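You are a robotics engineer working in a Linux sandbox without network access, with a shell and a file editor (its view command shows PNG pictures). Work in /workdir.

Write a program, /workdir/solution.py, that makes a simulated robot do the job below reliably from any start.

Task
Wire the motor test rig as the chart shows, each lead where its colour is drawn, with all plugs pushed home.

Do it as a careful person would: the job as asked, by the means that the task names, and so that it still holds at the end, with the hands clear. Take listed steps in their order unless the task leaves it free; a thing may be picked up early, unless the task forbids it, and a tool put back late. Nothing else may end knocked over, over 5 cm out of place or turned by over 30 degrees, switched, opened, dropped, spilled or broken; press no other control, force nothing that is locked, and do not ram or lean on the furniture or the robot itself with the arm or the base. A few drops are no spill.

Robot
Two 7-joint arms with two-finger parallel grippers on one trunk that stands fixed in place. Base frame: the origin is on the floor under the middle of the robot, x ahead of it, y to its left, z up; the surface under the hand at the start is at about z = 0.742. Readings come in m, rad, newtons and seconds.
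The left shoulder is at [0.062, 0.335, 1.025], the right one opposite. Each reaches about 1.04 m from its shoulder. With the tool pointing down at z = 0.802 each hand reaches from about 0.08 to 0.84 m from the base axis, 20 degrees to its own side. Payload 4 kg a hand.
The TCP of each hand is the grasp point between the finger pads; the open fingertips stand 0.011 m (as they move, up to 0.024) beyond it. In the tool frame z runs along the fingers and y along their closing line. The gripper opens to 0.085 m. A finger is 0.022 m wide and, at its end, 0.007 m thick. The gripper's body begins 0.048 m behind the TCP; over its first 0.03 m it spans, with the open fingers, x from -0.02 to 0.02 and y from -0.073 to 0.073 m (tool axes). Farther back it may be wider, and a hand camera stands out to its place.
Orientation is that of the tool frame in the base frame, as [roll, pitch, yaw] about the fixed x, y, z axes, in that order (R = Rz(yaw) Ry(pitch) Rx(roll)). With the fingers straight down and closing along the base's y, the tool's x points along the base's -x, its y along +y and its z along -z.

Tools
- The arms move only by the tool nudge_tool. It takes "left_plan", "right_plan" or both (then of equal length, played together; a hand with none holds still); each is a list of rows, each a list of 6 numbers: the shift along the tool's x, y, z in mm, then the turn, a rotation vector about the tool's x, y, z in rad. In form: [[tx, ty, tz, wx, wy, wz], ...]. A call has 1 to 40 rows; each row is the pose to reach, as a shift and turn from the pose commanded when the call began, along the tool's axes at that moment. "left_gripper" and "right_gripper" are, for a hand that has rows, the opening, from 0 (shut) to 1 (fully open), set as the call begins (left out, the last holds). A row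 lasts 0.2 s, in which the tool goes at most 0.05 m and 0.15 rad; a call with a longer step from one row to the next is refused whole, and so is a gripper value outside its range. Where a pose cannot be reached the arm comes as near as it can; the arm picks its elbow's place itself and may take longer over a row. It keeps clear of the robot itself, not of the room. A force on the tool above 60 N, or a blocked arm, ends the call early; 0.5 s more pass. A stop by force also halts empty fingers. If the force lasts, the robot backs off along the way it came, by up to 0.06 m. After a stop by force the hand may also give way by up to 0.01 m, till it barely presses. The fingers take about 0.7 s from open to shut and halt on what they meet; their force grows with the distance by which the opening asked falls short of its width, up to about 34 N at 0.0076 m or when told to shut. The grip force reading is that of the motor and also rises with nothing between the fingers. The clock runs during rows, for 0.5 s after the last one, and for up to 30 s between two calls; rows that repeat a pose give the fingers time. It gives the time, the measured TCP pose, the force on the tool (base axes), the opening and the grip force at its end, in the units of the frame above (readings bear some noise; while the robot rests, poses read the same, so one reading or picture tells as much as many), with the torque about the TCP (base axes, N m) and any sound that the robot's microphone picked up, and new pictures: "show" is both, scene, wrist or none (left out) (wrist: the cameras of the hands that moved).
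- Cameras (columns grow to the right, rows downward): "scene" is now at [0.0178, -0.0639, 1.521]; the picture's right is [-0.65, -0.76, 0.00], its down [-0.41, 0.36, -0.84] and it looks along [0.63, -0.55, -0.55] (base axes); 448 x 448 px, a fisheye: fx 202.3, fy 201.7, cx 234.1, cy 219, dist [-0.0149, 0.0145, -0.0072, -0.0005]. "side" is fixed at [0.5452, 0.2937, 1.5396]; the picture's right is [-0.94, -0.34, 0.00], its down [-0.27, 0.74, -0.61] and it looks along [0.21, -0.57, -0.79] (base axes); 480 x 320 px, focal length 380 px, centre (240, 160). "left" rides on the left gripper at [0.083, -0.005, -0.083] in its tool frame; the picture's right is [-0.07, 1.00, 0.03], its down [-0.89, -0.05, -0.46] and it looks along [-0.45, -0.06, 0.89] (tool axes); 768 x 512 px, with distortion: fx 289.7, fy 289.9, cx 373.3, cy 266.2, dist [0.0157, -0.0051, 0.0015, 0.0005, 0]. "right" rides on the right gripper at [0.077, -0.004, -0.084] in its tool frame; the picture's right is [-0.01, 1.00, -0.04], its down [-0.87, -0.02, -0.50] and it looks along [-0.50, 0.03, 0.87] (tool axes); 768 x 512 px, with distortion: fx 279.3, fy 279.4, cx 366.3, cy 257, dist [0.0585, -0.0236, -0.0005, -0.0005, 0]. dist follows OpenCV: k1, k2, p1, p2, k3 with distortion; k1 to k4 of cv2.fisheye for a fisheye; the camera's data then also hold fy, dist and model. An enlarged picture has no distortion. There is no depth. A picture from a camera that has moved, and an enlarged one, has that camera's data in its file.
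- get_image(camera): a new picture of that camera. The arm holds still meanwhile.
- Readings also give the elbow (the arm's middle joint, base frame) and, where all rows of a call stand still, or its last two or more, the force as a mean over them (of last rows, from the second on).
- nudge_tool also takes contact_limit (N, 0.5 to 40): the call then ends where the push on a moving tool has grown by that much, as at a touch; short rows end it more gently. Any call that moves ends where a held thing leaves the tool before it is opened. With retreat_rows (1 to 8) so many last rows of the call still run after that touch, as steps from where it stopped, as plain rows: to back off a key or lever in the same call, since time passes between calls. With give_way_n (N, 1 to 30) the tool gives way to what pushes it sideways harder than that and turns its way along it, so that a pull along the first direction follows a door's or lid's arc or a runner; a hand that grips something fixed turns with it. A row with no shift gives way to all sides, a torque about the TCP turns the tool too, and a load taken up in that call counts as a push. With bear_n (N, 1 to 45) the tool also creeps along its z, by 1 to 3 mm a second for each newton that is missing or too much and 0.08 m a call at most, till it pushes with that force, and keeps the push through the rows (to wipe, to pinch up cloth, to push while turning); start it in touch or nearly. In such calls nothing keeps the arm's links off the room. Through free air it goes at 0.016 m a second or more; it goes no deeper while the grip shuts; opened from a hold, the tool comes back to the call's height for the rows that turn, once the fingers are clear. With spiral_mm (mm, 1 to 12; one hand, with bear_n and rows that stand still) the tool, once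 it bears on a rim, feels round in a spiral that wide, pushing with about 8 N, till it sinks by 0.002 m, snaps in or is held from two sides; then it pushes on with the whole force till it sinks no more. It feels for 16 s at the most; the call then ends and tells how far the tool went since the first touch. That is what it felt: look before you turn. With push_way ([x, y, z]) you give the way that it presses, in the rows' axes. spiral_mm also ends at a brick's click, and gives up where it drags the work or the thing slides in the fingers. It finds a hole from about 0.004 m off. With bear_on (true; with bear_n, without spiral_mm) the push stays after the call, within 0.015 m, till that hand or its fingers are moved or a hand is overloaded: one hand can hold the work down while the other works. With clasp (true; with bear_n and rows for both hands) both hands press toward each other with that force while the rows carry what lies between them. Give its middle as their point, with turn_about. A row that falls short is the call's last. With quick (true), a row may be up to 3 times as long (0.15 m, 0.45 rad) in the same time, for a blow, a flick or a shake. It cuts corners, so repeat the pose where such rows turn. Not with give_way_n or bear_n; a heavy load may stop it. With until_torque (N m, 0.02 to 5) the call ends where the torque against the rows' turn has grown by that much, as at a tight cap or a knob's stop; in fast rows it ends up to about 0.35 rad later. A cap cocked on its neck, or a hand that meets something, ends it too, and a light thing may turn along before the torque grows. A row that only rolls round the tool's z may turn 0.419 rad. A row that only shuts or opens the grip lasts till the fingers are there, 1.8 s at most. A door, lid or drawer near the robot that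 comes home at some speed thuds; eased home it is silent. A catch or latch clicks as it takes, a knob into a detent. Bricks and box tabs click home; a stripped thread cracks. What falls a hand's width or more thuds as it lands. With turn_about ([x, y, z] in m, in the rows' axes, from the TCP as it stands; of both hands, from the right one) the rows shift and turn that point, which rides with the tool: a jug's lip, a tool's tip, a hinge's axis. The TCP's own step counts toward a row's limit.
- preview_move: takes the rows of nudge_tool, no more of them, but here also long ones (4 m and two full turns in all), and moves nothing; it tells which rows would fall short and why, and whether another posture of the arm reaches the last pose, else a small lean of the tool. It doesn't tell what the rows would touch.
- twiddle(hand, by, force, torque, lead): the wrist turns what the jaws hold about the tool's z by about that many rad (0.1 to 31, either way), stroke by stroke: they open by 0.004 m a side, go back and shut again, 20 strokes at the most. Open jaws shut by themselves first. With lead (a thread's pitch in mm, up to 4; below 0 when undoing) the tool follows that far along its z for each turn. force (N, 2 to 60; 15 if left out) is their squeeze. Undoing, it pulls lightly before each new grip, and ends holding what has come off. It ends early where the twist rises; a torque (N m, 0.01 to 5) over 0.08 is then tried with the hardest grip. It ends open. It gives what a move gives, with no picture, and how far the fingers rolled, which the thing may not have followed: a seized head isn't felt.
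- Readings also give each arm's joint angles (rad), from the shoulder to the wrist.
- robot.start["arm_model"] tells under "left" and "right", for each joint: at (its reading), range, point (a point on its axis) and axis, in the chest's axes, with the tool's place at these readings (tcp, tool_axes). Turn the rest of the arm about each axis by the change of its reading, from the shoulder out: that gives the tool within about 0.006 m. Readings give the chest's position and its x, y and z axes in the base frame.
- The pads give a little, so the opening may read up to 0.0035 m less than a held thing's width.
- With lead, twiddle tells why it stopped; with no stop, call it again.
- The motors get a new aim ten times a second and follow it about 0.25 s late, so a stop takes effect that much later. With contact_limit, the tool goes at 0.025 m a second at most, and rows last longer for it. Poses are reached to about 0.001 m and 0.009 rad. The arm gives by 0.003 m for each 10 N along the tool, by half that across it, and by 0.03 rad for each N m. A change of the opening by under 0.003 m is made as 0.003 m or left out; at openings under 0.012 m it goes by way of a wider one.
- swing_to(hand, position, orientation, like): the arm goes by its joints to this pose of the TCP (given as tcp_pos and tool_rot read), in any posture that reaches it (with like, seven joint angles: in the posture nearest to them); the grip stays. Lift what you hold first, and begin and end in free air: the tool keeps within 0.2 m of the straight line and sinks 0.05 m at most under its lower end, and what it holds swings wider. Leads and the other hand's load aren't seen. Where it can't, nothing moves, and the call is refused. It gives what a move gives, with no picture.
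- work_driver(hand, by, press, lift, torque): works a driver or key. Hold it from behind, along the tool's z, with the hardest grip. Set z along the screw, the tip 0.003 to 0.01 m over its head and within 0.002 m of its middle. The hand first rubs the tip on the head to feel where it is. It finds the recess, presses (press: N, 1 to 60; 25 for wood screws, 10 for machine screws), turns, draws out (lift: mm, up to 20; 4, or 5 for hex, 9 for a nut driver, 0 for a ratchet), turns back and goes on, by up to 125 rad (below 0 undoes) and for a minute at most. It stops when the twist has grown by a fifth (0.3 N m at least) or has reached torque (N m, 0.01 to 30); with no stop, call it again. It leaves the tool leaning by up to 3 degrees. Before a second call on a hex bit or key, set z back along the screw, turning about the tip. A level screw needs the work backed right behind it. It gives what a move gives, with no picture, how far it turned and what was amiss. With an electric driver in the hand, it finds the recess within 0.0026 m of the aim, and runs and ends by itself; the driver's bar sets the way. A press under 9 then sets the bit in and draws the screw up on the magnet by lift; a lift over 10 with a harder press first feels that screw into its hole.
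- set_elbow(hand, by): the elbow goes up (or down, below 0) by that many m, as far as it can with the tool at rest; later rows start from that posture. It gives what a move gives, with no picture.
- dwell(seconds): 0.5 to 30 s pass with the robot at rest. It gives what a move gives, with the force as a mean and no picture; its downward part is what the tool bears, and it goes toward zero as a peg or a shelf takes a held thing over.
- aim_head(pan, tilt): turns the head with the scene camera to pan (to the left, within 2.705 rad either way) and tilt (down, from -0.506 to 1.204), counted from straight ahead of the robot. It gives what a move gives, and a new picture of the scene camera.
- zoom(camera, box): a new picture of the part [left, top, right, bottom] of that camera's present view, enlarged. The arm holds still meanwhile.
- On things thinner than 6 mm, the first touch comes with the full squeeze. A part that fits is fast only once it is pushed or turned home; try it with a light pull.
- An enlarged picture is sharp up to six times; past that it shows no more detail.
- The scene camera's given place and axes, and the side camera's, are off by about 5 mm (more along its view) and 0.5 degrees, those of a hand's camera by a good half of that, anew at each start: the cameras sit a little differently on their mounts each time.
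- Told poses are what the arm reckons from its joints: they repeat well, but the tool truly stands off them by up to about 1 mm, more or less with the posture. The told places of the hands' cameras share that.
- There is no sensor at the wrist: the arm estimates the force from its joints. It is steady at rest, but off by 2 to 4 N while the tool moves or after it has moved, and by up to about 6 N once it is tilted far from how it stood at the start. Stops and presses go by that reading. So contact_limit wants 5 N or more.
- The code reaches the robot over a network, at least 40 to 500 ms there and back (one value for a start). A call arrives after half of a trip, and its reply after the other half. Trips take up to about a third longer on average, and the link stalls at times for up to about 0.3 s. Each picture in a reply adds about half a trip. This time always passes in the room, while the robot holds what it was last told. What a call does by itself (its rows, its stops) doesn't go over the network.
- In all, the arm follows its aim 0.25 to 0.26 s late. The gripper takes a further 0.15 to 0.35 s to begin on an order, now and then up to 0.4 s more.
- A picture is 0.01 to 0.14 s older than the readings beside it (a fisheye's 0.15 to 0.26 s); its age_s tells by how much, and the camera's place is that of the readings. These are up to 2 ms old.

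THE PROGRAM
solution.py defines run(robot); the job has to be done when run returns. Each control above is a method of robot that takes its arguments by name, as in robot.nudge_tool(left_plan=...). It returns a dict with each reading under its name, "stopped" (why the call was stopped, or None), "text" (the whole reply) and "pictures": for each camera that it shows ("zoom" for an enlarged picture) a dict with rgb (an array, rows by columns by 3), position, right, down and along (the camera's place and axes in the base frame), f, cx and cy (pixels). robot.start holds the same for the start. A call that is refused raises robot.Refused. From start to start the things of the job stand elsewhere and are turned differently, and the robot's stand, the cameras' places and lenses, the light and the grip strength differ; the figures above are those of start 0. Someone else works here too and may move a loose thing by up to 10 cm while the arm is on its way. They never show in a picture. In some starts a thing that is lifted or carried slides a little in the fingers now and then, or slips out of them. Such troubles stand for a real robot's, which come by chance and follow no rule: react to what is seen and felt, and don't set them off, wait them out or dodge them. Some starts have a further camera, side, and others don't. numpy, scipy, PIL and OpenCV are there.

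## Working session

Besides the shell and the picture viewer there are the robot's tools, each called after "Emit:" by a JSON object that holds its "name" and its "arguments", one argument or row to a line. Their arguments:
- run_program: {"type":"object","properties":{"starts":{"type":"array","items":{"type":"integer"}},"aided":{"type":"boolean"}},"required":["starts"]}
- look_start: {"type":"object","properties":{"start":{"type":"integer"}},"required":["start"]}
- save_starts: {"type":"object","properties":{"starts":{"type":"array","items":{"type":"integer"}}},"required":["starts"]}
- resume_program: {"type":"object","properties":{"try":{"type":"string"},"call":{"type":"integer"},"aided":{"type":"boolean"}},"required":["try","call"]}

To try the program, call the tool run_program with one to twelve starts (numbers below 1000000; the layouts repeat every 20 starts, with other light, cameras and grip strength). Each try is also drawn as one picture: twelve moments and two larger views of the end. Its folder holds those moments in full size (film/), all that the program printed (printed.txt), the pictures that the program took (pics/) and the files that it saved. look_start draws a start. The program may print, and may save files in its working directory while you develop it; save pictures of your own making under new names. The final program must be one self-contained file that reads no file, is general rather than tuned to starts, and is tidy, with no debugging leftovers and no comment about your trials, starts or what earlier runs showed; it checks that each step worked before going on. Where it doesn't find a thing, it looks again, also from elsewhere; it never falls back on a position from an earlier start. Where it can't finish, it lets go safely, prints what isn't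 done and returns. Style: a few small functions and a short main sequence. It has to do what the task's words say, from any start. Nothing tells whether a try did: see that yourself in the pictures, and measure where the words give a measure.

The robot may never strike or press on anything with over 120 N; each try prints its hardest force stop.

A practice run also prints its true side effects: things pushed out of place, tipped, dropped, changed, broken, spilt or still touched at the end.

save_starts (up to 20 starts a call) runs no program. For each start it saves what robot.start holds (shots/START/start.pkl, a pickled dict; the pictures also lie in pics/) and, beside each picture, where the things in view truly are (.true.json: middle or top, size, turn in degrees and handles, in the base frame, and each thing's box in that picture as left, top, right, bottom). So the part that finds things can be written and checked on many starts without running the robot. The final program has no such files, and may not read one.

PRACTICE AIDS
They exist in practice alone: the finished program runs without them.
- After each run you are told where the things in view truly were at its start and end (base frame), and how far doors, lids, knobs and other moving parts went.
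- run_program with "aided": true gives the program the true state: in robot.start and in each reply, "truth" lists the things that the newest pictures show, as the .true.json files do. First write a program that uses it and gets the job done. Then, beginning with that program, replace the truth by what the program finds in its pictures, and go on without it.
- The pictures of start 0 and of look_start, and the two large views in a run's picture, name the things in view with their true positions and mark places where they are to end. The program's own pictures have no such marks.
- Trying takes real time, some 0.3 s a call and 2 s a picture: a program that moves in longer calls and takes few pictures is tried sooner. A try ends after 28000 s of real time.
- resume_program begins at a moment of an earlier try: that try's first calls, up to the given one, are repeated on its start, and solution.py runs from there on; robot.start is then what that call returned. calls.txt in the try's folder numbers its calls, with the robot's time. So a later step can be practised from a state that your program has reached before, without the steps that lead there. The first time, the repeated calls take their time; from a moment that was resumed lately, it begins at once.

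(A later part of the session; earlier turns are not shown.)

```bash
cd /workdir; wc -l dev/src/*.py; cat dev/build.sh; cat dev/src/10_head.py dev/src/20_view.py dev/src/25_terrain.py dev/src/30_arm.py
```

```text
   90 dev/src/10_head.py
   52 dev/src/20_view.py
   73 dev/src/25_terrain.py
  189 dev/src/30_arm.py
  116 dev/src/40_rig.py
  191 dev/src/50_plugs.py
   47 dev/src/55_looking.py
  109 dev/src/60_plan.py
  184 dev/src/70_hands.py
  203 dev/src/80_job.py
 1254 total
cd /workdir; cat dev/src/*.py $@ > solution.py; python3 -c "import solution"
"""Wires the motor test rig as its chart shows.

Lengths are in mm. Places are told in the rig's frame: the origin is on the table under the middle of the row of
sockets, x runs along the row from the supply to the motor, y to the back of the rig, z up. A pose is a 4 x 4 matrix.
A plug's frame sits in the middle of its body, with z along the pin and x along the sleeve where the cord leaves.
"""
from collections import namedtuple
from contextlib import suppress
from itertools import product
from operator import attrgetter

import cv2
import numpy as np
from scipy.ndimage import correlate1d, median_filter
from scipy.optimize import least_squares
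from scipy.spatial.transform import Rotation

X, Y, Z = np.eye(3)
RANDOM = np.random.default_rng(0)

# The make of the rig.
TOP = 40
SOCKETS = np.array([[x, 0., TOP] for x in (-220, -180, -115, -75, -13, 27, 73, 113, 180, 220)])
POSTS = np.array([[x, 121.6, 22] for x in range(-225, 226, 50)])
MODULES = [(-250, -150, (225, 225, 220)), (-140, -50, (220, 180, 40)), (-40, 140, (50, 100, 160)),
           (150, 250, (60, 130, 90))]
FRONT, BACK = -34, 65
# What a hand keeps off, as left, right, front, back and top.
OBSTACLES = [(-250, 250, FRONT, BACK, TOP), (-243, 243, -47, 78, 3.5),                    # modules and their flanges
             (-105, -85, 36, 56, 54), (8, 92, 38, 58, 54), (172, 236, 37, 59, 66),        # fuse cap, heat sink, motor
             (-240, 240, 112, 132, 3), *[(x - 8, x + 8, 114, 129, z) for x, _, z in POSTS],    # rack and its posts
             (-260, 260, 300, 999, 290),                                                  # the chart's ground
             (-999, -372, -100, 240, 145), (-999, -372, 240, 999, 290)]                   # the neighbour's bench

# The make of a plug: where sleeve and pin tip lie along it. Its body is 12 x 12 x 30.
SLEEVE, TIP = 7, 33
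COLOURS = ('black', 'red', 'orange', 'yellow', 'blue')
HUES = dict(red=(-35, -20, 9, 16), orange=(9, 16, 35, 44), yellow=(35, 44, 70, 85), blue=(190, 210, 235, 255))
INKS = ((1, 1, 1), (0.1, 1, 1), (0, 0.45, 1), (0, 0.1, 1), (1, 0.55, 0.1))

# The make of the robot.
ROUGH_TABLE_HEIGHT = 742
UPPER_ARM, FOREARM, HAND = 420.8, 314.4, 309.5
FINGERTIP, FULL_OPENING = 24, 85


class Setback(Exception):
    """A step did not work; the job goes on with a fresh look."""


# ---------------------------------------------------------------- geometry

def unit(v):
    return np.asarray(v, float) / np.linalg.norm(v, axis=-1, keepdims=True)


def pose(place=(0, 0, 0), turn=(0, 0, 0)):
    """Pose(s) from a place and a rotation vector in degrees."""
    place, turn = np.broadcast_arrays(np.asarray(place, float), np.asarray(turn, float))
    result = np.tile(np.eye(4), place.shape[:-1] + (1, 1))
    result[..., :3, :3] = Rotation.from_rotvec(np.radians(turn).reshape(-1, 3)).as_matrix().reshape(turn.shape + (3,))
    result[..., :3, 3] = place
    return result


def facing(place, z, x):
    """The pose with that z axis whose x axis lies nearest to x."""
    y = unit(np.cross(z, x))
    result = pose(place)
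    result[:3, :3] = np.column_stack([np.cross(y, unit(z)), y, unit(z)])
    return result


def carry(poses, points):
    """Points given in the frame of pose(s), told in the outer frame."""
    return np.atleast_2d(points) @ poses[..., :3, :3].swapaxes(-1, -2) + poses[..., None, :3, 3]


def difference(a, b):
    """Shift (mm) and turn (rad) from pose a to pose b, in a's axes."""
    step = np.linalg.inv(a) @ b
    return step[:3, 3], Rotation.from_matrix(step[:3, :3]).as_rotvec()


def apart(a, b):
    """Distance (mm) and angle (degrees) between two poses."""
    shift, turn = difference(a, b)
    return np.linalg.norm(shift), np.degrees(np.linalg.norm(turn))


# ---------------------------------------------------------------- pictures

def logs(rgb):
    """Log colours, in which light and shade only add."""
    return np.log(np.asarray(rgb, np.float32) + 8)


def ramp(values, zero, one):
    return np.clip((values - zero) / (one - zero), 0, 1)


def grid(left, right, front, back, z, step):
    x, y = np.meshgrid(np.arange(left, right, step), np.arange(front, back, step))
    return np.stack([x, y, np.full(x.shape, float(z))], -1)


class View:
    """A picture without distortion, and the pose of its camera."""

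    def __init__(self, picture):
        self.rgb, self.f = picture['rgb'], picture['f']
        self.centre = np.array([picture['cx'], picture['cy']]) - 0.5
        self.camera = facing(1000 * picture['position'], picture['along'], picture['right'])

    def pixels(self, points):
        local = (points - self.camera[:3, 3]) @ self.camera[:3, :3]
        return local[..., :2] / np.maximum(local[..., 2:], 1) * self.f + self.centre

    def colours(self, points):
        """The colours seen at a 2-d array of points."""
        return cv2.remap(self.rgb, self.pixels(points).astype(np.float32), None, cv2.INTER_LINEAR,
                         borderMode=cv2.BORDER_REPLICATE)

    def shows(self, points, margin=0):
        at = self.pixels(points)
        return ((at >= margin) & (at < np.array(self.rgb.shape[1::-1]) - margin)).all(-1)


def zoom(robot, camera, middle, half_width):
    size = np.array(robot.start['pictures'][camera]['rgb'].shape[1::-1])
    half = size * min(half_width / size[0], 0.5)
    middle = np.clip(middle, half, size - half)
    box = np.r_[middle - half, middle + half].round().astype(int).tolist()
    return View(robot.zoom(camera=camera, box=box)['pictures']['zoom'])


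def head_view(robot, pan, tilt, half_angle):
    lens = robot.aim_head(pan=float(pan), tilt=float(tilt))['pictures']['scene']
    robot.dwell(seconds=0.5)
    return zoom(robot, 'scene', [lens['cx'], lens['cy']], lens['f'] * half_angle)


# ---------------------------------------------------------------- room for the hand

def box_points(low, high, step):
    """Points on the faces of a box."""
    points = np.array(list(product(*[np.linspace(a, b, int(np.ceil((b - a) / step)) + 1) for a, b in zip(low, high)])))
    return points[((points == low) | (points == high)).any(1)]


def fingertip(opening):
    """How far the fingertips stand beyond the tool's origin."""
    return np.sqrt(57 ** 2 - (opening / 2 - 5.4) ** 2) - 33


# One finger, told from the middle of its tip's inner edge: pad, rib and links.
FINGER_POINTS = np.concatenate([box_points(*box) for box in (
    ((-11, 0, 0), (11, 6.5, 0), 4.4), ((-11, 0, -36), (11, 6.5, -6), 11), ((-7, 13.3, -36), (7, 13.3, -7), 7.5),
    ((-14, 10, -46), (14, 32, -46), 10), ((-19, 0, -60), (19, 38, -60), 13))])
HAND_POINTS = np.concatenate([box_points(low, high, 22) for low, high in (
    ((-20, -68, -85), (20, 68, -65)), ((-38, -42, -150), (38, 42, -85)),          # links, palm
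    ((50, -17, -114), (95, 17, -82)), ((20, -45, -190), (80, 45, -133)),          # camera, its bracket
    ((-59, -21, -121), (-38, 21, -77)),                                           # the box on the palm's other side
    ((-44, -44, -260), (44, 44, -150)), ((-58, -58, -370), (58, 58, -270)))])     # wrist
PLUG_POINTS = np.r_[box_points((-6, -6, -15), (6, 6, 15), 3), box_points((-2, -2, 17), (2, 2, TIP), 4),
                    box_points((8, -3, SLEEVE - 3), (17, 3, SLEEVE + 3), 3)]


class Terrain:
    """Height maps of what stands on the bench, widened by several margins."""
    corner = np.array([-450, -130])

    def __init__(self):
        self.chart([])

    def chart(self, filled_sockets):
        boxes = OBSTACLES + [(x - 6, x + 6, -6, 7, TOP + 30) for x in SOCKETS[list(filled_sockets), 0]]
        heights = np.zeros((900, 500), np.float32)
        for *sides, top in sorted(boxes, key=lambda box: box[4]):
            left, right, front, back = np.int_(sides - self.corner.repeat(2)).clip(0)
            heights[left:right, front:back] = top
        self.maps = {margin: cv2.dilate(heights, cv2.getStructuringElement(cv2.MORPH_ELLIPSE, (2 * margin + 1,) * 2))
                     for margin in (1, 3, 5, 12)}

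    def heights(self, points, margin):
        cells = np.int_(points[..., :2] - self.corner).clip(0, [899, 499])
        return self.maps[margin][cells[..., 0], cells[..., 1]]

    def space(self, middle, half_width, half_depth):
        """Points round a place where the middle of a loose plug may be."""
        points = middle * [1, 1, 0] + np.array([grid(-half_width, half_width, -half_depth, half_depth, z, 4) for z in range(7, 75, 6)])
        return points[(points[..., 2] > self.heights(points, 1) + 2) & (points[..., 2] < self.heights(points, 12) + 34)]

    def gaps(self, tools, points, margin):
        """How high the lowest of the points, which ride on each pose, is over the terrain."""
        points = carry(tools, points)
        return (points[..., 2] - self.heights(points, margin)).min(-1)

    def finger_gaps(self, tools, opening, margin):
        """The gap under the fingers at an opening."""
        tips = np.multiply.outer(opening / 2, Y) + np.multiply.outer(fingertip(opening - 6), Z)
        return np.minimum(*(self.gaps(tools @ pose(turn=turn * Z) @ pose(tips), FINGER_POINTS, margin) for turn in (0, 180)))

    def room(self, tools):
        """The gap under the hand's body."""
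        return self.gaps(tools, HAND_POINTS, 12)

    def detour(self, tools):
        """A path bent up and toward the robot as far as the hand needs."""
        bulge = np.sin(np.linspace(0, np.pi, len(tools)))[:, None]
        needed = min(self.room(tools[[0, -1]]).min() - 3, 20)
        paths = [pose(bulge * [0, -ahead, up]) @ tools for ahead, up in ((0, 0), (20, 30), (50, 60), (100, 90))]
        return max(paths, key=lambda path: min(self.room(path[::25]).min(), needed))


# ---------------------------------------------------------------- arms

class Arm:
    """One arm with its gripper and camera, worked in the rig's frame."""

    def __init__(self, robot, side, terrain):
        self.robot, self.side, self.terrain = robot, side, terrain
        sign = 1 if side == 'left' else -1
        self.signs = np.array([-sign, 1, sign, 1, sign, 1, sign])
        self.limits = np.array(robot.start['arm_model'][side]['range'])
        self.shoulder = 1000 * np.array(robot.start['chest position']) + [60, 332 * sign, 0]
        self.rig = pose([550, 0, ROUGH_TABLE_HEIGHT], -90 * Z)   # the rig's frame in the base frame, as this arm finds it
        self.mount = np.eye(4)      # from the camera's told pose to its true one
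        self.grey = None            # how the grey mat looks to the camera, once it is calibrated
        self.shut = self.snapped = False
        self.read(robot.start)
        self.order = self.reading
        self.lens = View(robot.start['pictures'][side])
        self.lens.camera = np.linalg.inv(self.reading) @ self.lens.camera

    def read(self, reply):
        self.reading = pose(1000 * np.array(reply[self.side + '_tcp_pos']))
        self.reading[:3, :3] = Rotation.from_euler('xyz', reply[self.side + '_tool_rot']).as_matrix()
        self.joints = np.array(reply[self.side + '_joint angles'])
        self.width = 1000 * reply[self.side + '_width']
        self.snapped |= 'snap' in reply['text'].partition('heard:')[2]

    @property
    def tool(self):
        """The measured pose of the tool."""
        return np.linalg.inv(self.rig) @ self.reading

    @property
    def aim(self):
        """The commanded pose of the tool."""
        return np.linalg.inv(self.rig) @ self.order

    @property
    def holding(self):
        return self.shut and self.width > 1.5

    def postures(self, tool):
        """Joint angles that reach a pose, for many places of the elbow, and how awkward each is."""
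        tool = self.rig @ tool
        wrist = tool[:3, 3] - HAND * tool[:3, 2] - self.shoulder
        span = np.linalg.norm(wrist)
        if not 260 < span < 724:
            return np.zeros((0, 7)), np.zeros(0)
        swivel = np.linspace(-1.2, 1.2, 17)[:, None]
        aside = unit(np.cross(wrist, Z))
        lift = np.arccos((span ** 2 + UPPER_ARM ** 2 - FOREARM ** 2) / (2 * span * UPPER_ARM))
        out = np.cos(swivel) * np.cross(aside, wrist / span) + np.sin(swivel) * aside
        upper = np.cos(lift) * wrist / span + np.sin(lift) * out
        fore = unit(wrist - UPPER_ARM * upper)
        hinge = unit(np.cross(upper, fore))
        hand = np.stack([np.cross(hinge, fore), hinge, fore], 1) @ tool[:3, :3] * [-1, -1, 1]
        joints = np.column_stack([ball_angles(np.stack([np.cross(hinge, upper), hinge, upper], 2)),
                                  np.arccos((upper * fore).sum(1)), ball_angles(hand)])
        flipped = joints * [1, 1, 1, 1, 1, -1, 1] + [0, 0, 0, 0, np.pi, 0, np.pi]
        joints = (np.r_[joints, flipped] * self.signs + np.pi) % (2 * np.pi) - np.pi
        room = np.minimum(joints - self.limits[:, 0], self.limits[:, 1] - joints).min(1)
        awkward = 6 * np.maximum(0.4 - room, 0) + 4 * np.maximum(0.4 - abs(joints[:, 5]), 0)
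        return joints[room > 0.08], (awkward + np.tile(swivel[:, 0], 2) ** 2)[room > 0.08]

    def posture(self, tool, near=None):
        """The best joint angles for a pose when coming from near, and their cost (infinite if there are none)."""
        joints, cost = self.postures(tool)
        if not len(joints):
            return None, np.inf
        cost = cost + 0.4 * np.linalg.norm(joints - (self.joints if near is None else near), axis=1)
        return joints[cost.argmin()], cost.min()

    def play(self, tools, opening=None, **options):
        """Goes through the poses, one to a row. Returns why it was stopped, or None."""
        steps = [difference(self.aim, tool) for tool in tools]
        options[self.side + '_plan'] = [np.concatenate(step).tolist() for step in steps]
        if opening is not None:
            options[self.side + '_gripper'] = opening / FULL_OPENING
        reply = self.robot.nudge_tool(**options)
        self.read(reply)
        self.order = self.rig @ tools[-1]
        if reply['stopped'] or 'bear_n' in options or 'out of reach' in reply['text']:
            self.order = self.reading
        return reply['stopped']

    def move(self, tool, step=30, **options):
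        """Goes straight to a pose."""
        shift, turn = difference(self.aim, tool)
        count = int(max(np.linalg.norm(shift) / step, np.linalg.norm(turn) / 0.12)) + 1
        shares = np.linspace(0, 1, min(count, 40) + 1)[1:, None]
        return self.play(self.aim @ pose(shares * shift, shares * np.degrees(turn)), **options)

    def grip(self, opening):
        self.play([self.aim], opening)
        self.shut = opening == 0

    def swing(self, tool, joints):
        """Goes to a pose by the joints, if it can."""
        goal = self.rig @ tool
        with suppress(self.robot.Refused):
            self.read(self.robot.swing_to(hand=self.side, position=(goal[:3, 3] / 1000).tolist(), like=joints.tolist(),
                                          orientation=Rotation.from_matrix(goal[:3, :3]).as_euler('xyz').tolist()))
            self.order = self.reading

    def route(self, tool, joints):
        """Poses on the way to a pose, turned as evenly moving joints turn them, and those joint angles."""
        angles = np.linspace(self.joints, joints, 1000)
        tools = np.linalg.inv(self.rig)
        for angle, axis in zip(np.degrees(angles * self.signs).T, (Z, Y, Z, Y, Z, Y, Z)):
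            tools = tools @ pose(turn=angle[:, None] * axis)
        tools = tools @ pose(turn=180 * Z)
        tools[:, :3, 3] = np.linspace(self.aim[:3, 3], tool[:3, 3], 1000)
        tools = self.terrain.detour(tools)
        turns = Rotation.from_matrix(tools[:, :3, :3])
        shifts = np.linalg.norm(np.diff(tools[:, :3, 3], axis=0), axis=1)
        least = max(abs(joints - self.joints).max() / 0.15, 0.1) / 1000
        rows = np.cumsum(np.maximum((turns[:-1].inv() * turns[1:]).magnitude() / 0.12, shifts / 35).clip(least))
        chosen = 1 + np.searchsorted(rows, np.linspace(0, rows[-1], int(rows[-1]) + 2)[1:])
        return tools[chosen], angles[chosen]

    def travel(self, tool, **options):
        """Goes through free air to a pose, leg by leg, putting the posture right wherever it strays."""
        joints = self.posture(tool)[0]
        for _ in range(0 if joints is None else 8):
            tools, angles = self.route(tool, joints)
            leg = np.array_split(tools, (len(tools) + 11) // 12)[0]
            if self.play(leg, **options):
                slack = leg[0][:3, 3] - self.aim[:3, 3]
                self.move(pose(slack * 30 / max(np.linalg.norm(slack), 30)) @ self.aim)
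                raise Setback('the hand was held up on its way')
            astray = abs(self.joints - angles[len(leg) - 1]).max() > (0.6 if len(leg) == len(tools) else 1)
            if astray or max(apart(self.tool, leg[-1])) > 4:
                self.swing(leg[-1], angles[len(leg) - 1])
            if max(apart(self.tool, tool)) < 4:
                return
        raise Setback('there is no way to a pose')

    def inward(self, place):
        """The level direction from a place to the shoulder."""
        return unit((carry(np.linalg.inv(self.rig), self.shoulder)[0] - place) * [1, 1, 0])

    def above(self, tool, height):
        """The pose at a height over another, drawn in toward the shoulder where the reach is short."""
        ways = pose((height - tool[2, 3]) * Z + np.outer((0, 10, 20, 35, 60), self.inward(tool[:3, 3]))) @ tool
        return next((way for way in ways if len(self.postures(way)[0])), ways[-1])

    def rise(self, height, **options):
        if self.aim[2, 3] < height - 5 and self.move(self.above(self.aim, height), **options):
            raise Setback('the hand was held back as it rose')

    def park(self):
        rest = np.linalg.inv(self.rig) @ facing(self.shoulder * [1, 1.9, 1] + [250, 0, 20], -Z, X)
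        if apart(self.tool, rest)[0] > 20:
            self.rise(180)
            self.travel(rest)

    def viewpoint(self, target, way, distance, up):
        """The tool pose whose camera looks that way at a target, past the fingers; up is the top of the picture."""
        sight = facing(self.lens.camera[:3, 3], [-0.21, 0, 1], X)
        return facing(target - distance * unit(way), way, up) @ np.linalg.inv(sight)

    def picture(self, target, radius):
        """An enlarged picture of what lies within a radius of a target."""
        local = carry(np.linalg.inv(self.tool), target)[0]
        depth = (local - self.lens.camera[:3, 3]) @ self.lens.camera[:3, 2]
        view = zoom(self.robot, self.side, self.lens.pixels(local), 1.5 * self.lens.f * radius / depth)
        view.camera = np.linalg.inv(self.rig) @ view.camera @ self.mount
        return view

    def look(self, target, way, distance, radius, up=Y, others=()):
        """Goes to take a picture of a target, looking as nearly that way as it can but not as other views do."""
        *offsets, turns = np.transpose(list(product(np.linspace(-1.2, 1.2, 17), np.linspace(-1.2, 1.2, 17), [0], (0, -50, 50))))
        ways = unit(way + np.transpose(offsets))
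        costs = np.linalg.norm(ways - unit(way), axis=1) + abs(turns) / 150
        costs += sum(ramp(np.linalg.norm(ways - unit(target - other.camera[:3, 3]), axis=1), 0.45, 0) for other in others)
        for i in np.argsort(costs):
            tool = self.viewpoint(target, ways[i], distance, carry(pose(turn=turns[i] * Z), up)[0])
            if ways[i, 2] < -0.6 and len(self.postures(tool)[0]) and self.terrain.room(tool) > 15:
                self.travel(tool)
                return self.picture(target, radius)
        raise Setback('a place cannot be looked at')


def ball_angles(turns):
    """The z-y-z angles of rotation matrices."""
    return np.column_stack([np.arctan2(turns[:, 1, 2], turns[:, 0, 2]), np.arccos(turns[:, 2, 2].clip(-1, 1)),
                            np.arctan2(turns[:, 2, 1], -turns[:, 2, 0])])
```

```bash
cd /workdir; cat dev/src/70_hands.py dev/src/80_job.py
```

```text
# ---------------------------------------------------------------- handling plugs

CARRY_HEIGHT, HOIST_HEIGHT = 125, 440
SNAG = 14       # the pull (N) at which a carried lead counts as caught


def pick(arm, grasp, tolerance):
    """Takes a plug, if the fingers come that near their aim, and lifts it a little. Returns its pose in the hand."""
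    arm.grip(grasp.opening)
    arm.travel(arm.above(grasp.tool, max(CARRY_HEIGHT, grasp.tool[2, 3] + 45)))
    arm.move(pose(30 * Z) @ grasp.tool)
    if arm.move(grasp.tool, step=4, contact_limit=8) and apart(arm.tool, grasp.tool)[0] > tolerance:
        raise Setback('something is in the way of the fingers')
    miss = difference(arm.tool, grasp.tool)[0] * [1, 0, 1]
    arm.grip(0)
    if arm.width < (6 if grasp.opening > 16 else 1.5):
        let_go(arm)
        raise Setback('the fingers missed the plug')
    standing = (grasp.tool @ grasp.held)[2, 2] < -0.9
    arm.move(pose(22 * Z) @ arm.aim, step=5, contact_limit=40 if standing else SNAG)
    return pose(miss) @ grasp.held


def see_in_hand(arm, held, colour):
    """The pose in the tool's frame of a plug that is held by its body, as the hand's camera sees it."""
    view = arm.picture(carry(arm.tool @ held, 15 * Z)[0], 45)
    view.camera = np.linalg.inv(arm.tool) @ view.camera
    matcher = Matcher(view, arm.grey, held[:3, 3])

    def judge(poses, blur):
        shift, slant, roll = (np.linalg.norm(poses[:, :3, i] - held[:3, i], axis=1) for i in (3, 2, 1))
        doubt = np.log1p(shift ** 2 / 2 + (slant / 0.07) ** 2) + (roll / 0.6) ** 2 + poses[:, 1, 3] ** 2 / 3
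        return matcher.fits(poses, colour, blur) - 0.05 * doubt

    starts = nudged(np.tile(held, (16, 1, 1)), RANDOM.normal(size=(16, 7)) * np.outer(range(16), (0.3, 0, 0.3, 0, 0.7, 0, 1.5)))
    best = best_apart(judge, refine(judge, starts, (1.5, 0.3, 1.5, 0, 4, 0, 6), (1.5, 1, 1, 0.7, 0.5, 0.3, 0.3, 0.2)), 0.5, 1)
    if not 9 < arm.width < 18 or matcher.fits(best, colour, 0.5)[0] < 0.1:
        raise Setback('the plug has slipped')
    return best[0]


def let_go(arm, play=PLAY):
    """Opens the fingers and draws them out from under any cord."""
    arm.grip(min(arm.width + play, FULL_OPENING))
    arm.move(pose(25 * Z) @ arm.aim, step=7)
    arm.move(pose(15 * Z) @ arm.aim @ pose(-30 * Z), step=10, opening=min(arm.width + 20, FULL_OPENING))
    arm.rise(CARRY_HEIGHT + 15)


def laying_poses(arm, held, spot):
    """Tool poses that lay the held plug on a spot, and their costs: low where it lies flat and points away."""
    inward = arm.inward(spot)
    turn, lean, aside = np.transpose(list(product(range(0, 360, 20), range(-10, 51, 10), range(-40, 41, 10))))
    tools = pose(turn=np.outer(lean, np.cross(Z, inward)) + np.outer(aside, inward)) @ pose(turn=np.outer(turn, Z)) @ pose(turn=180 * X)
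    tools[:, :3, 3] = spot - (tools @ held)[:, :3, 3]
    lift = 1.5 - np.minimum(arm.terrain.gaps(tools @ held, PLUG_POINTS, 1), arm.terrain.finger_gaps(tools, arm.width + PLAY, 3))
    tools[:, 2, 3] += lift
    pins = (tools @ held)[:, :3, 2]
    costs = lift / 4 + 1.5 * (pins @ inward + 1) ** 2 + 3 * abs(pins[:, 2]) + 99 * (arm.terrain.room(tools) < 8)
    return [(costs[i] + 0.8 * arm.posture(tools[i])[1] + 0.2 * reach_cost(arm, tools[i]), tools[i]) for i in np.argsort(costs)[:500]]


def lay_down(arm, held, spot):
    """Lays the held plug on a spot. Returns its pose there."""
    cost, tool = min(laying_poses(arm, held, spot), key=lambda choice: choice[0])
    if cost > 99:
        raise Setback('there is no way to lay the plug down')
    arm.travel(arm.above(tool, 85), contact_limit=SNAG)
    if not arm.holding:
        raise Setback('the plug has left the fingers')
    arm.move(tool, step=5, contact_limit=8)
    laid = arm.tool @ held
    let_go(arm)
    return laid


def hoist(arm, spot):
    """Lifts a whole lead clear by the held plug and lets it hang over the mat, beside a spot."""
    arm.rise(HOIST_HEIGHT - 100, contact_limit=SNAG)
    tools = pose(turn=np.outer((0, 20, 40, 60), np.cross(Z, arm.inward(spot)))) @ arm.aim
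    for place in (arm.aim[:2, 3], spot[:2] - [200 * np.sign(spot[0]), 0]):
        tools[:, :3, 3] = *place, HOIST_HEIGHT
        arm.travel(min(tools, key=lambda tool: arm.posture(tool)[1]), contact_limit=SNAG)


def insert(arm, grasp, colour, socket):
    """Puts the held plug into a socket as far as it goes freely, feeling for the hole if need be, and lets go."""
    held = see_in_hand(arm, grasp.held, colour)
    plan = min(insertions(arm, grasp._replace(held=held), [socket], leeway=4), key=COST, default=None)
    if plan is None:
        raise Setback('the plug has turned too far in the fingers')
    arm.travel(pose(60 * Z) @ plan.seated @ np.linalg.inv(held), contact_limit=SNAG)
    arm.snapped = False
    for width, enough in ((3, 8.5), (5, 12)):
        arm.move(pose(34 * Z) @ plan.seated @ np.linalg.inv(held), step=5, contact_limit=SNAG)
        held = see_in_hand(arm, held, colour)
        tool = plan.seated @ np.linalg.inv(held)
        if arm.terrain.room(tool) < -5:
            break
        arm.move(pose(23 * Z) @ tool, step=4, contact_limit=8)
        arm.move(arm.aim @ np.linalg.inv(arm.tool) @ tool, step=1.5, contact_limit=7)
        if 7.5 < arm.tool[2, 3] - tool[2, 3] < 24:
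            arm.play([arm.aim] * 3, bear_n=16, spiral_mm=width, push_way=(-arm.aim[2, :3]).tolist())
        if arm.snapped or arm.tool[2, 3] - tool[2, 3] < enough:
            return let_go(arm, 5)
    arm.move(pose(45 * Z) @ arm.aim, step=5, contact_limit=SNAG)
    raise Setback('the pin did not find the socket')


def point_at(arm, place):
    """Brings the shut fingers over a place, as upright as they reach. Returns the pose in which they would touch it."""
    inward = arm.inward(place)
    tools = [facing(place, -Z - lean * inward, -inward) @ pose(-fingertip(0) * Z) for lean in (0, 0.1, 0.2, 0.3, 0.45)]
    tool = next((tool for tool in tools if reach_cost(arm, tool) < np.inf), tools[-1])
    arm.travel(arm.above(tool, CARRY_HEIGHT + (10 if arm.shut else 45)))
    if not arm.shut:
        arm.grip(0)
    if arm.holding:
        raise Setback('a cord is between the fingers')
    arm.move(pose(20 * Z) @ tool)
    return tool


def tip_height(arm, place):
    """How high the shut fingers' tips stand over a place."""
    return (place - carry(arm.tool, fingertip(0) * Z)[0]) @ arm.tool[:3, 2] - 5 * abs(arm.tool[:2, 2]).sum()


def press(arm, socket, latched):
    """Presses on a socket's plug with the shut fingers, harder each time, till it is home.

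    Returns how far it stands proud: 0 if it is home, None if there is no plug. One that has latched may feel higher
    by a cord that lies on it. The arm strays outward as it presses, so the fingers rock inward lest the pin bind.
    """
    place, inward = SOCKETS[socket] + 30 * Z, arm.inward(SOCKETS[socket])
    tool = point_at(arm, place)
    arm.snapped = latched
    for force, rocking in ((25, 2), (36, 3), (43, 5), (43, 3), (0, 0)):
        if not arm.move(pose(-13 * Z) @ tool, step=3, contact_limit=8) or tip_height(arm, place) < -4:
            return None
        if force and not home(arm, place):
            phases = np.linspace(0, np.pi, 4 + 3 * rocking)[:, None]
            path = rocking * (np.sin(0.8 * phases) * inward + 0.3 * np.sin(5 * phases) * np.cross(inward, Z))
            arm.play(pose(path) @ arm.aim, bear_n=force, push_way=(-arm.aim[2, :3]).tolist())
        if home(arm, place):
            return 0
        proud = tip_height(arm, place)
        arm.move(pose((proud + 6) * Z) @ tool)
    return proud


def home(arm, place):
    """Whether the plug under the fingers, whose end belongs at that place, is home."""
    return tip_height(arm, place) < (4.6 if arm.snapped else 0.9)


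def feel_height(arm):
    """Corrects the rig's height by touching its top beside the nearest sockets, until two touches agree."""
    heights = []
    for place in sorted(SOCKETS - 24 * Y, key=lambda place: np.linalg.norm(carry(arm.rig, place) - arm.shoulder))[:6]:
        arm.move(pose(-10 * Z) @ point_at(arm, place), step=2, contact_limit=8)
        height = tip_height(arm, place)
        arm.rise(CARRY_HEIGHT + 10)
        if abs(height) < 2.5 and any(abs(height - other) < 0.7 for other in heights):
            arm.rig = arm.rig @ pose(height * Z)
            return
        heights.append(height)


def clear_socket(arm, socket):
    """Pushes cords off a socket. Returns whether there were any."""
    for sweeps in range(3):
        way = cord_across(arm, socket)
        if way is None:
            return sweeps > 0
        way = way * (-1) ** (sweeps // 2) * [17, 21, 0]
        tool = point_at(arm, SOCKETS[socket] - way + Z)
        tool = pose((1 - arm.terrain.finger_gaps(tool, 0, 1)).clip(0, 6) * Z) @ tool
        arm.move(tool, step=4, contact_limit=8)
        arm.move(pose(2 * way) @ arm.aim, step=4, contact_limit=8)
        arm.rise(CARRY_HEIGHT + 10)
    return True


# ---------------------------------------------------------------- the job

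PATIENCE = 8    # how many tries a plug gets before its lead is laid out afresh; a search of the bench counts as three


class Job:
    """What is known of the work so far, and the arm that is at work."""

    def __init__(self, robot):
        self.robot, self.terrain = robot, Terrain()
        self.arms = [Arm(robot, side, self.terrain) for side in ('left', 'right')]
        self.arm = self.chart = None
        self.filled = set()         # sockets with their plug pushed home
        self.seen = []              # what may be loose plugs
        self.tried = []             # poses in which the tool has gripped, or of plugs that it could not grip
        self.patience = PATIENCE
        self.detour = 5             # the cost of laying a plug out: it grows when that was tried, and falls otherwise

    def get_bearings(self):
        for arm in self.arms:
            arm.park()
        rig = find_rig(self.robot)
        self.chart = read_chart(self.robot, rig)
        for arm in self.arms:
            arm.rig = rig
        self.use(self.nearest_arm(100 * Y))
        for x in (-260, 0, 260):
            with suppress(Setback):
                self.scan(np.array([x, 150, 0]), 135, range(5))

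    def nearest_arm(self, place):
        return min(self.arms, key=lambda arm: np.linalg.norm(carry(arm.rig, place) - arm.shoulder))

    def use(self, arm):
        """Sets an arm to work, with the other one out of its way."""
        if self.arm not in (None, arm):
            self.arm.park()
        self.arm = arm
        if arm.grey is None:
            calibrate(arm)
            feel_height(arm)

    def open_sockets(self, colour):
        return [socket for socket in range(10) if self.chart[socket] == colour and socket not in self.filled]

    def open_colours(self):
        """The leads that are not wired yet, most urgent first. Black is the hardest to find again."""
        def need(colour):
            return max((self.urgency(plug) for plug in self.seen if plug.colour == colour), default=0) + 0.2 * (colour == 0)
        return sorted(filter(self.open_sockets, range(5)), key=need, reverse=True)

    def tries(self, plug):
        return sum(np.linalg.norm((tool - plug.pose)[:2, 3]) < 25 for tool in self.tried)

    def urgency(self, plug):
        """Sure, untried plugs go first; of those, the ones that would be dragged, get covered or hold their lead back."""
        far = ramp(np.linalg.norm(SOCKETS[self.chart == plug.colour] - plug.pose[:3, 3], axis=1).min(), 200, 500)
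        return min(plug.fit, 0.55) - 0.06 * self.tries(plug) + 0.3 * far + 0.07 * (plug.pose[1, 3] < 135) + 0.25 * (plug.pose[2, 2] < -0.9)

    def scan(self, target, radius, colours):
        """Renews what is known of the plugs round a place. Returns the pictures' matchers and the plugs found."""
        reach = radius * np.array([1.1, 0.85])
        self.seen = [plug for plug in self.seen if plug.colour not in colours or (abs(plug.pose[:2, 3] - target[:2]) > reach).any()]
        matchers = look_round(self.arm, target, radius)
        found = [plug for colour in colours for plug in find_plugs(matchers, self.terrain, self.terrain.space(target, *reach), colour)]
        found = distinct(plug for plug in found if plug.fit > 0.05 and not self.socket_under(plug) & self.filled)
        self.seen += found
        return matchers, found

    def socket_under(self, plug):
        return set(np.flatnonzero(np.linalg.norm(SOCKETS + 20 * Z - plug.pose[:3, 3], axis=1) < 13))

    def inspect(self, colour, least):
        """Looks closely at the likeliest plugs of a colour, until one fits that well at least.

        Returns it with points on the cords and plugs round it, or None.
        """
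        def likely(plugs):
            return sorted((plug for plug in plugs if plug.colour == colour and plug.fit - 0.04 * self.tries(plug) > least),
                          key=self.urgency, reverse=True)

        for _ in range(4):
            for rough in likely(self.seen)[:1]:
                matchers, found = self.scan(rough.pose[:3, 3], 62, self.open_colours())
                for plug in likely(plug for plug in found if apart(plug.pose, rough.pose)[0] < 15 + 35 * plug.fit):
                    others = [carry(other.pose, PLUG_POINTS) for other in found if other is not plug and other.fit > 0.3]
                    return plug, np.concatenate([cord_points(matchers, plug.pose)] + others)

    def locate(self, colour):
        """Inspects a loose plug of a colour. Where none is known the bench is searched, and poorer fits will do."""
        middle = SOCKETS[self.chart == colour, 0].mean() + RANDOM.uniform(-40, 40)
        places = [(middle + x, y, 0) for y in (110, 250, -35) for x in (0, -250, 250, -500, 500) if abs(middle + x) < 400]
        for place, least in zip([None] + places, np.linspace(0.3, 0.06, 1 + len(places))):
            with suppress(Setback):
                if place:
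                    self.patience -= 3 / len(places)
                    self.scan(np.array(place), 125, [colour])
                if found := self.inspect(colour, least):
                    return found
        raise Setback(f'no {COLOURS[colour]} plug was found')

    def plan(self, colour):
        """Finds a plug and plans what to do with it, changing arms if the other one does much better."""
        for change in (5, np.inf):
            plug, clutter = self.locate(colour)
            candidates = grasps(self.terrain, plug.pose, clutter, self.tried)
            sockets = [] if self.socket_under(plug) else self.open_sockets(colour)
            plans = {arm: best_plan(arm, candidates, sockets, self.detour) for arm in self.arms}
            arm = min(plans, key=lambda arm: min(plans[arm].cost, 99) + (0 if arm is self.arm else change))
            if arm is self.arm:
                break
            self.use(arm)
        if plans[arm].grasp is None:
            self.tried.append(plug.pose)
            raise Setback('the plug cannot be gripped where it lies')
        return plug, plans[arm]

    def advance(self, colour):
        """Puts a plug of a colour into its socket, or lays it where that can be done."""
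        plug, plan = self.plan(colour)
        if plan.socket is not None and apart(plug.pose, plan.seated)[0] > 40 and clear_socket(self.arm, plan.socket):
            plug, plan = self.plan(colour)
        arm, sockets = self.arm, np.flatnonzero(self.chart == colour)
        anchor = next((SOCKETS[i] for i in sockets if i in self.filled), (SOCKETS[sockets].mean(0) + plug.pose[:3, 3]) / 2)
        spot = free_spot(arm, anchor) if plan.socket is None else None
        self.tried.append(plan.grasp.tool)
        self.detour += 1.5 if plan.socket is None else -1.5
        held = pick(arm, plan.grasp, 9 if plan.socket is None else 4)
        with suppress(Setback):
            arm.rise(CARRY_HEIGHT, contact_limit=SNAG)
            if plan.socket is not None:
                insert(arm, plan.grasp._replace(held=held), colour, plan.socket)
                self.seen = [other for other in self.seen if other is not plug]
            elif self.socket_under(plug) and not self.filled & set(sockets):
                hoist(arm, spot)
        if arm.holding:
            spot = np.array([np.clip(arm.tool[0, 3], -280, 280), 175, 0]) if spot is None else spot
            laid = Plug(lay_down(arm, held, spot), colour, 1)
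            self.seen = [laid if other is plug else other for other in self.seen]
        elif not arm.shut:
            self.push_home(plan.socket, arm.snapped)

    def push_home(self, socket, latched):
        """Presses a socket's plug home and notes whether it is. One that stays proud has to come out again."""
        proud = press(self.arm, socket, latched)
        self.filled.discard(socket)
        if proud:
            self.reject(socket)
        elif proud == 0:
            self.filled.add(socket)
            self.start_afresh()
        self.terrain.chart(self.filled)
        self.arm.rise(CARRY_HEIGHT + 10)

    def reject(self, socket):
        """Counts the plug in a socket as a loose one."""
        self.filled.discard(socket)
        self.terrain.chart(self.filled)
        self.seen = [plug for plug in self.seen if plug.colour != self.chart[socket]]
        self.seen.append(Plug(facing(SOCKETS[socket] + 18 * Z, -Z, Y), self.chart[socket], 1))

    def start_afresh(self):
        self.tried, self.patience, self.detour = [], PATIENCE, 5

    def attempt(self, step, *arguments):
        """Does a step and tells whether it worked. If not, the hand gently puts down what it holds and draws back."""
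        with suppress(Setback, self.robot.Refused):
            step(*arguments)
            return True
        for arm in self.arms:
            with suppress(Setback, self.robot.Refused):
                if arm.holding:
                    drop = min(self.terrain.finger_gaps(arm.tool, arm.width + PLAY, 5), self.terrain.room(arm.tool))
                    arm.move(pose(-max(drop - 6, 0) * Z) @ arm.aim, step=5, contact_limit=SNAG)
                    let_go(arm)
                arm.rise(CARRY_HEIGHT + 15)
        return False

    def wire(self, colour):
        """Works on a lead. If just one end goes in, that comes out again, to draw the other into the open."""
        for last in (False, True):
            self.start_afresh()
            while self.open_sockets(colour) and self.patience > 0:
                self.patience -= 1
                self.attempt(self.advance, colour)
            if len(self.open_sockets(colour)) == 1 and not last:
                self.reject(next(socket for socket in self.filled if self.chart[socket] == colour))


def run(robot):
    job = Job(robot)
    if any(job.attempt(job.get_bearings) for _ in range(3)):
        for _ in range(4):
            for colour in job.open_colours():
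                job.wire(colour)
            for socket in range(10):
                job.attempt(job.push_home, socket, socket in job.filled)
            if not job.open_colours():
                break
    for arm in job.arms:
        job.attempt(arm.park)
    missing = [socket + 1 for socket in range(10) if socket not in job.filled]
    print(f'Not done: no plug is home in the sockets {missing}, counted from the supply.' if missing else 'All plugs are home.')
```

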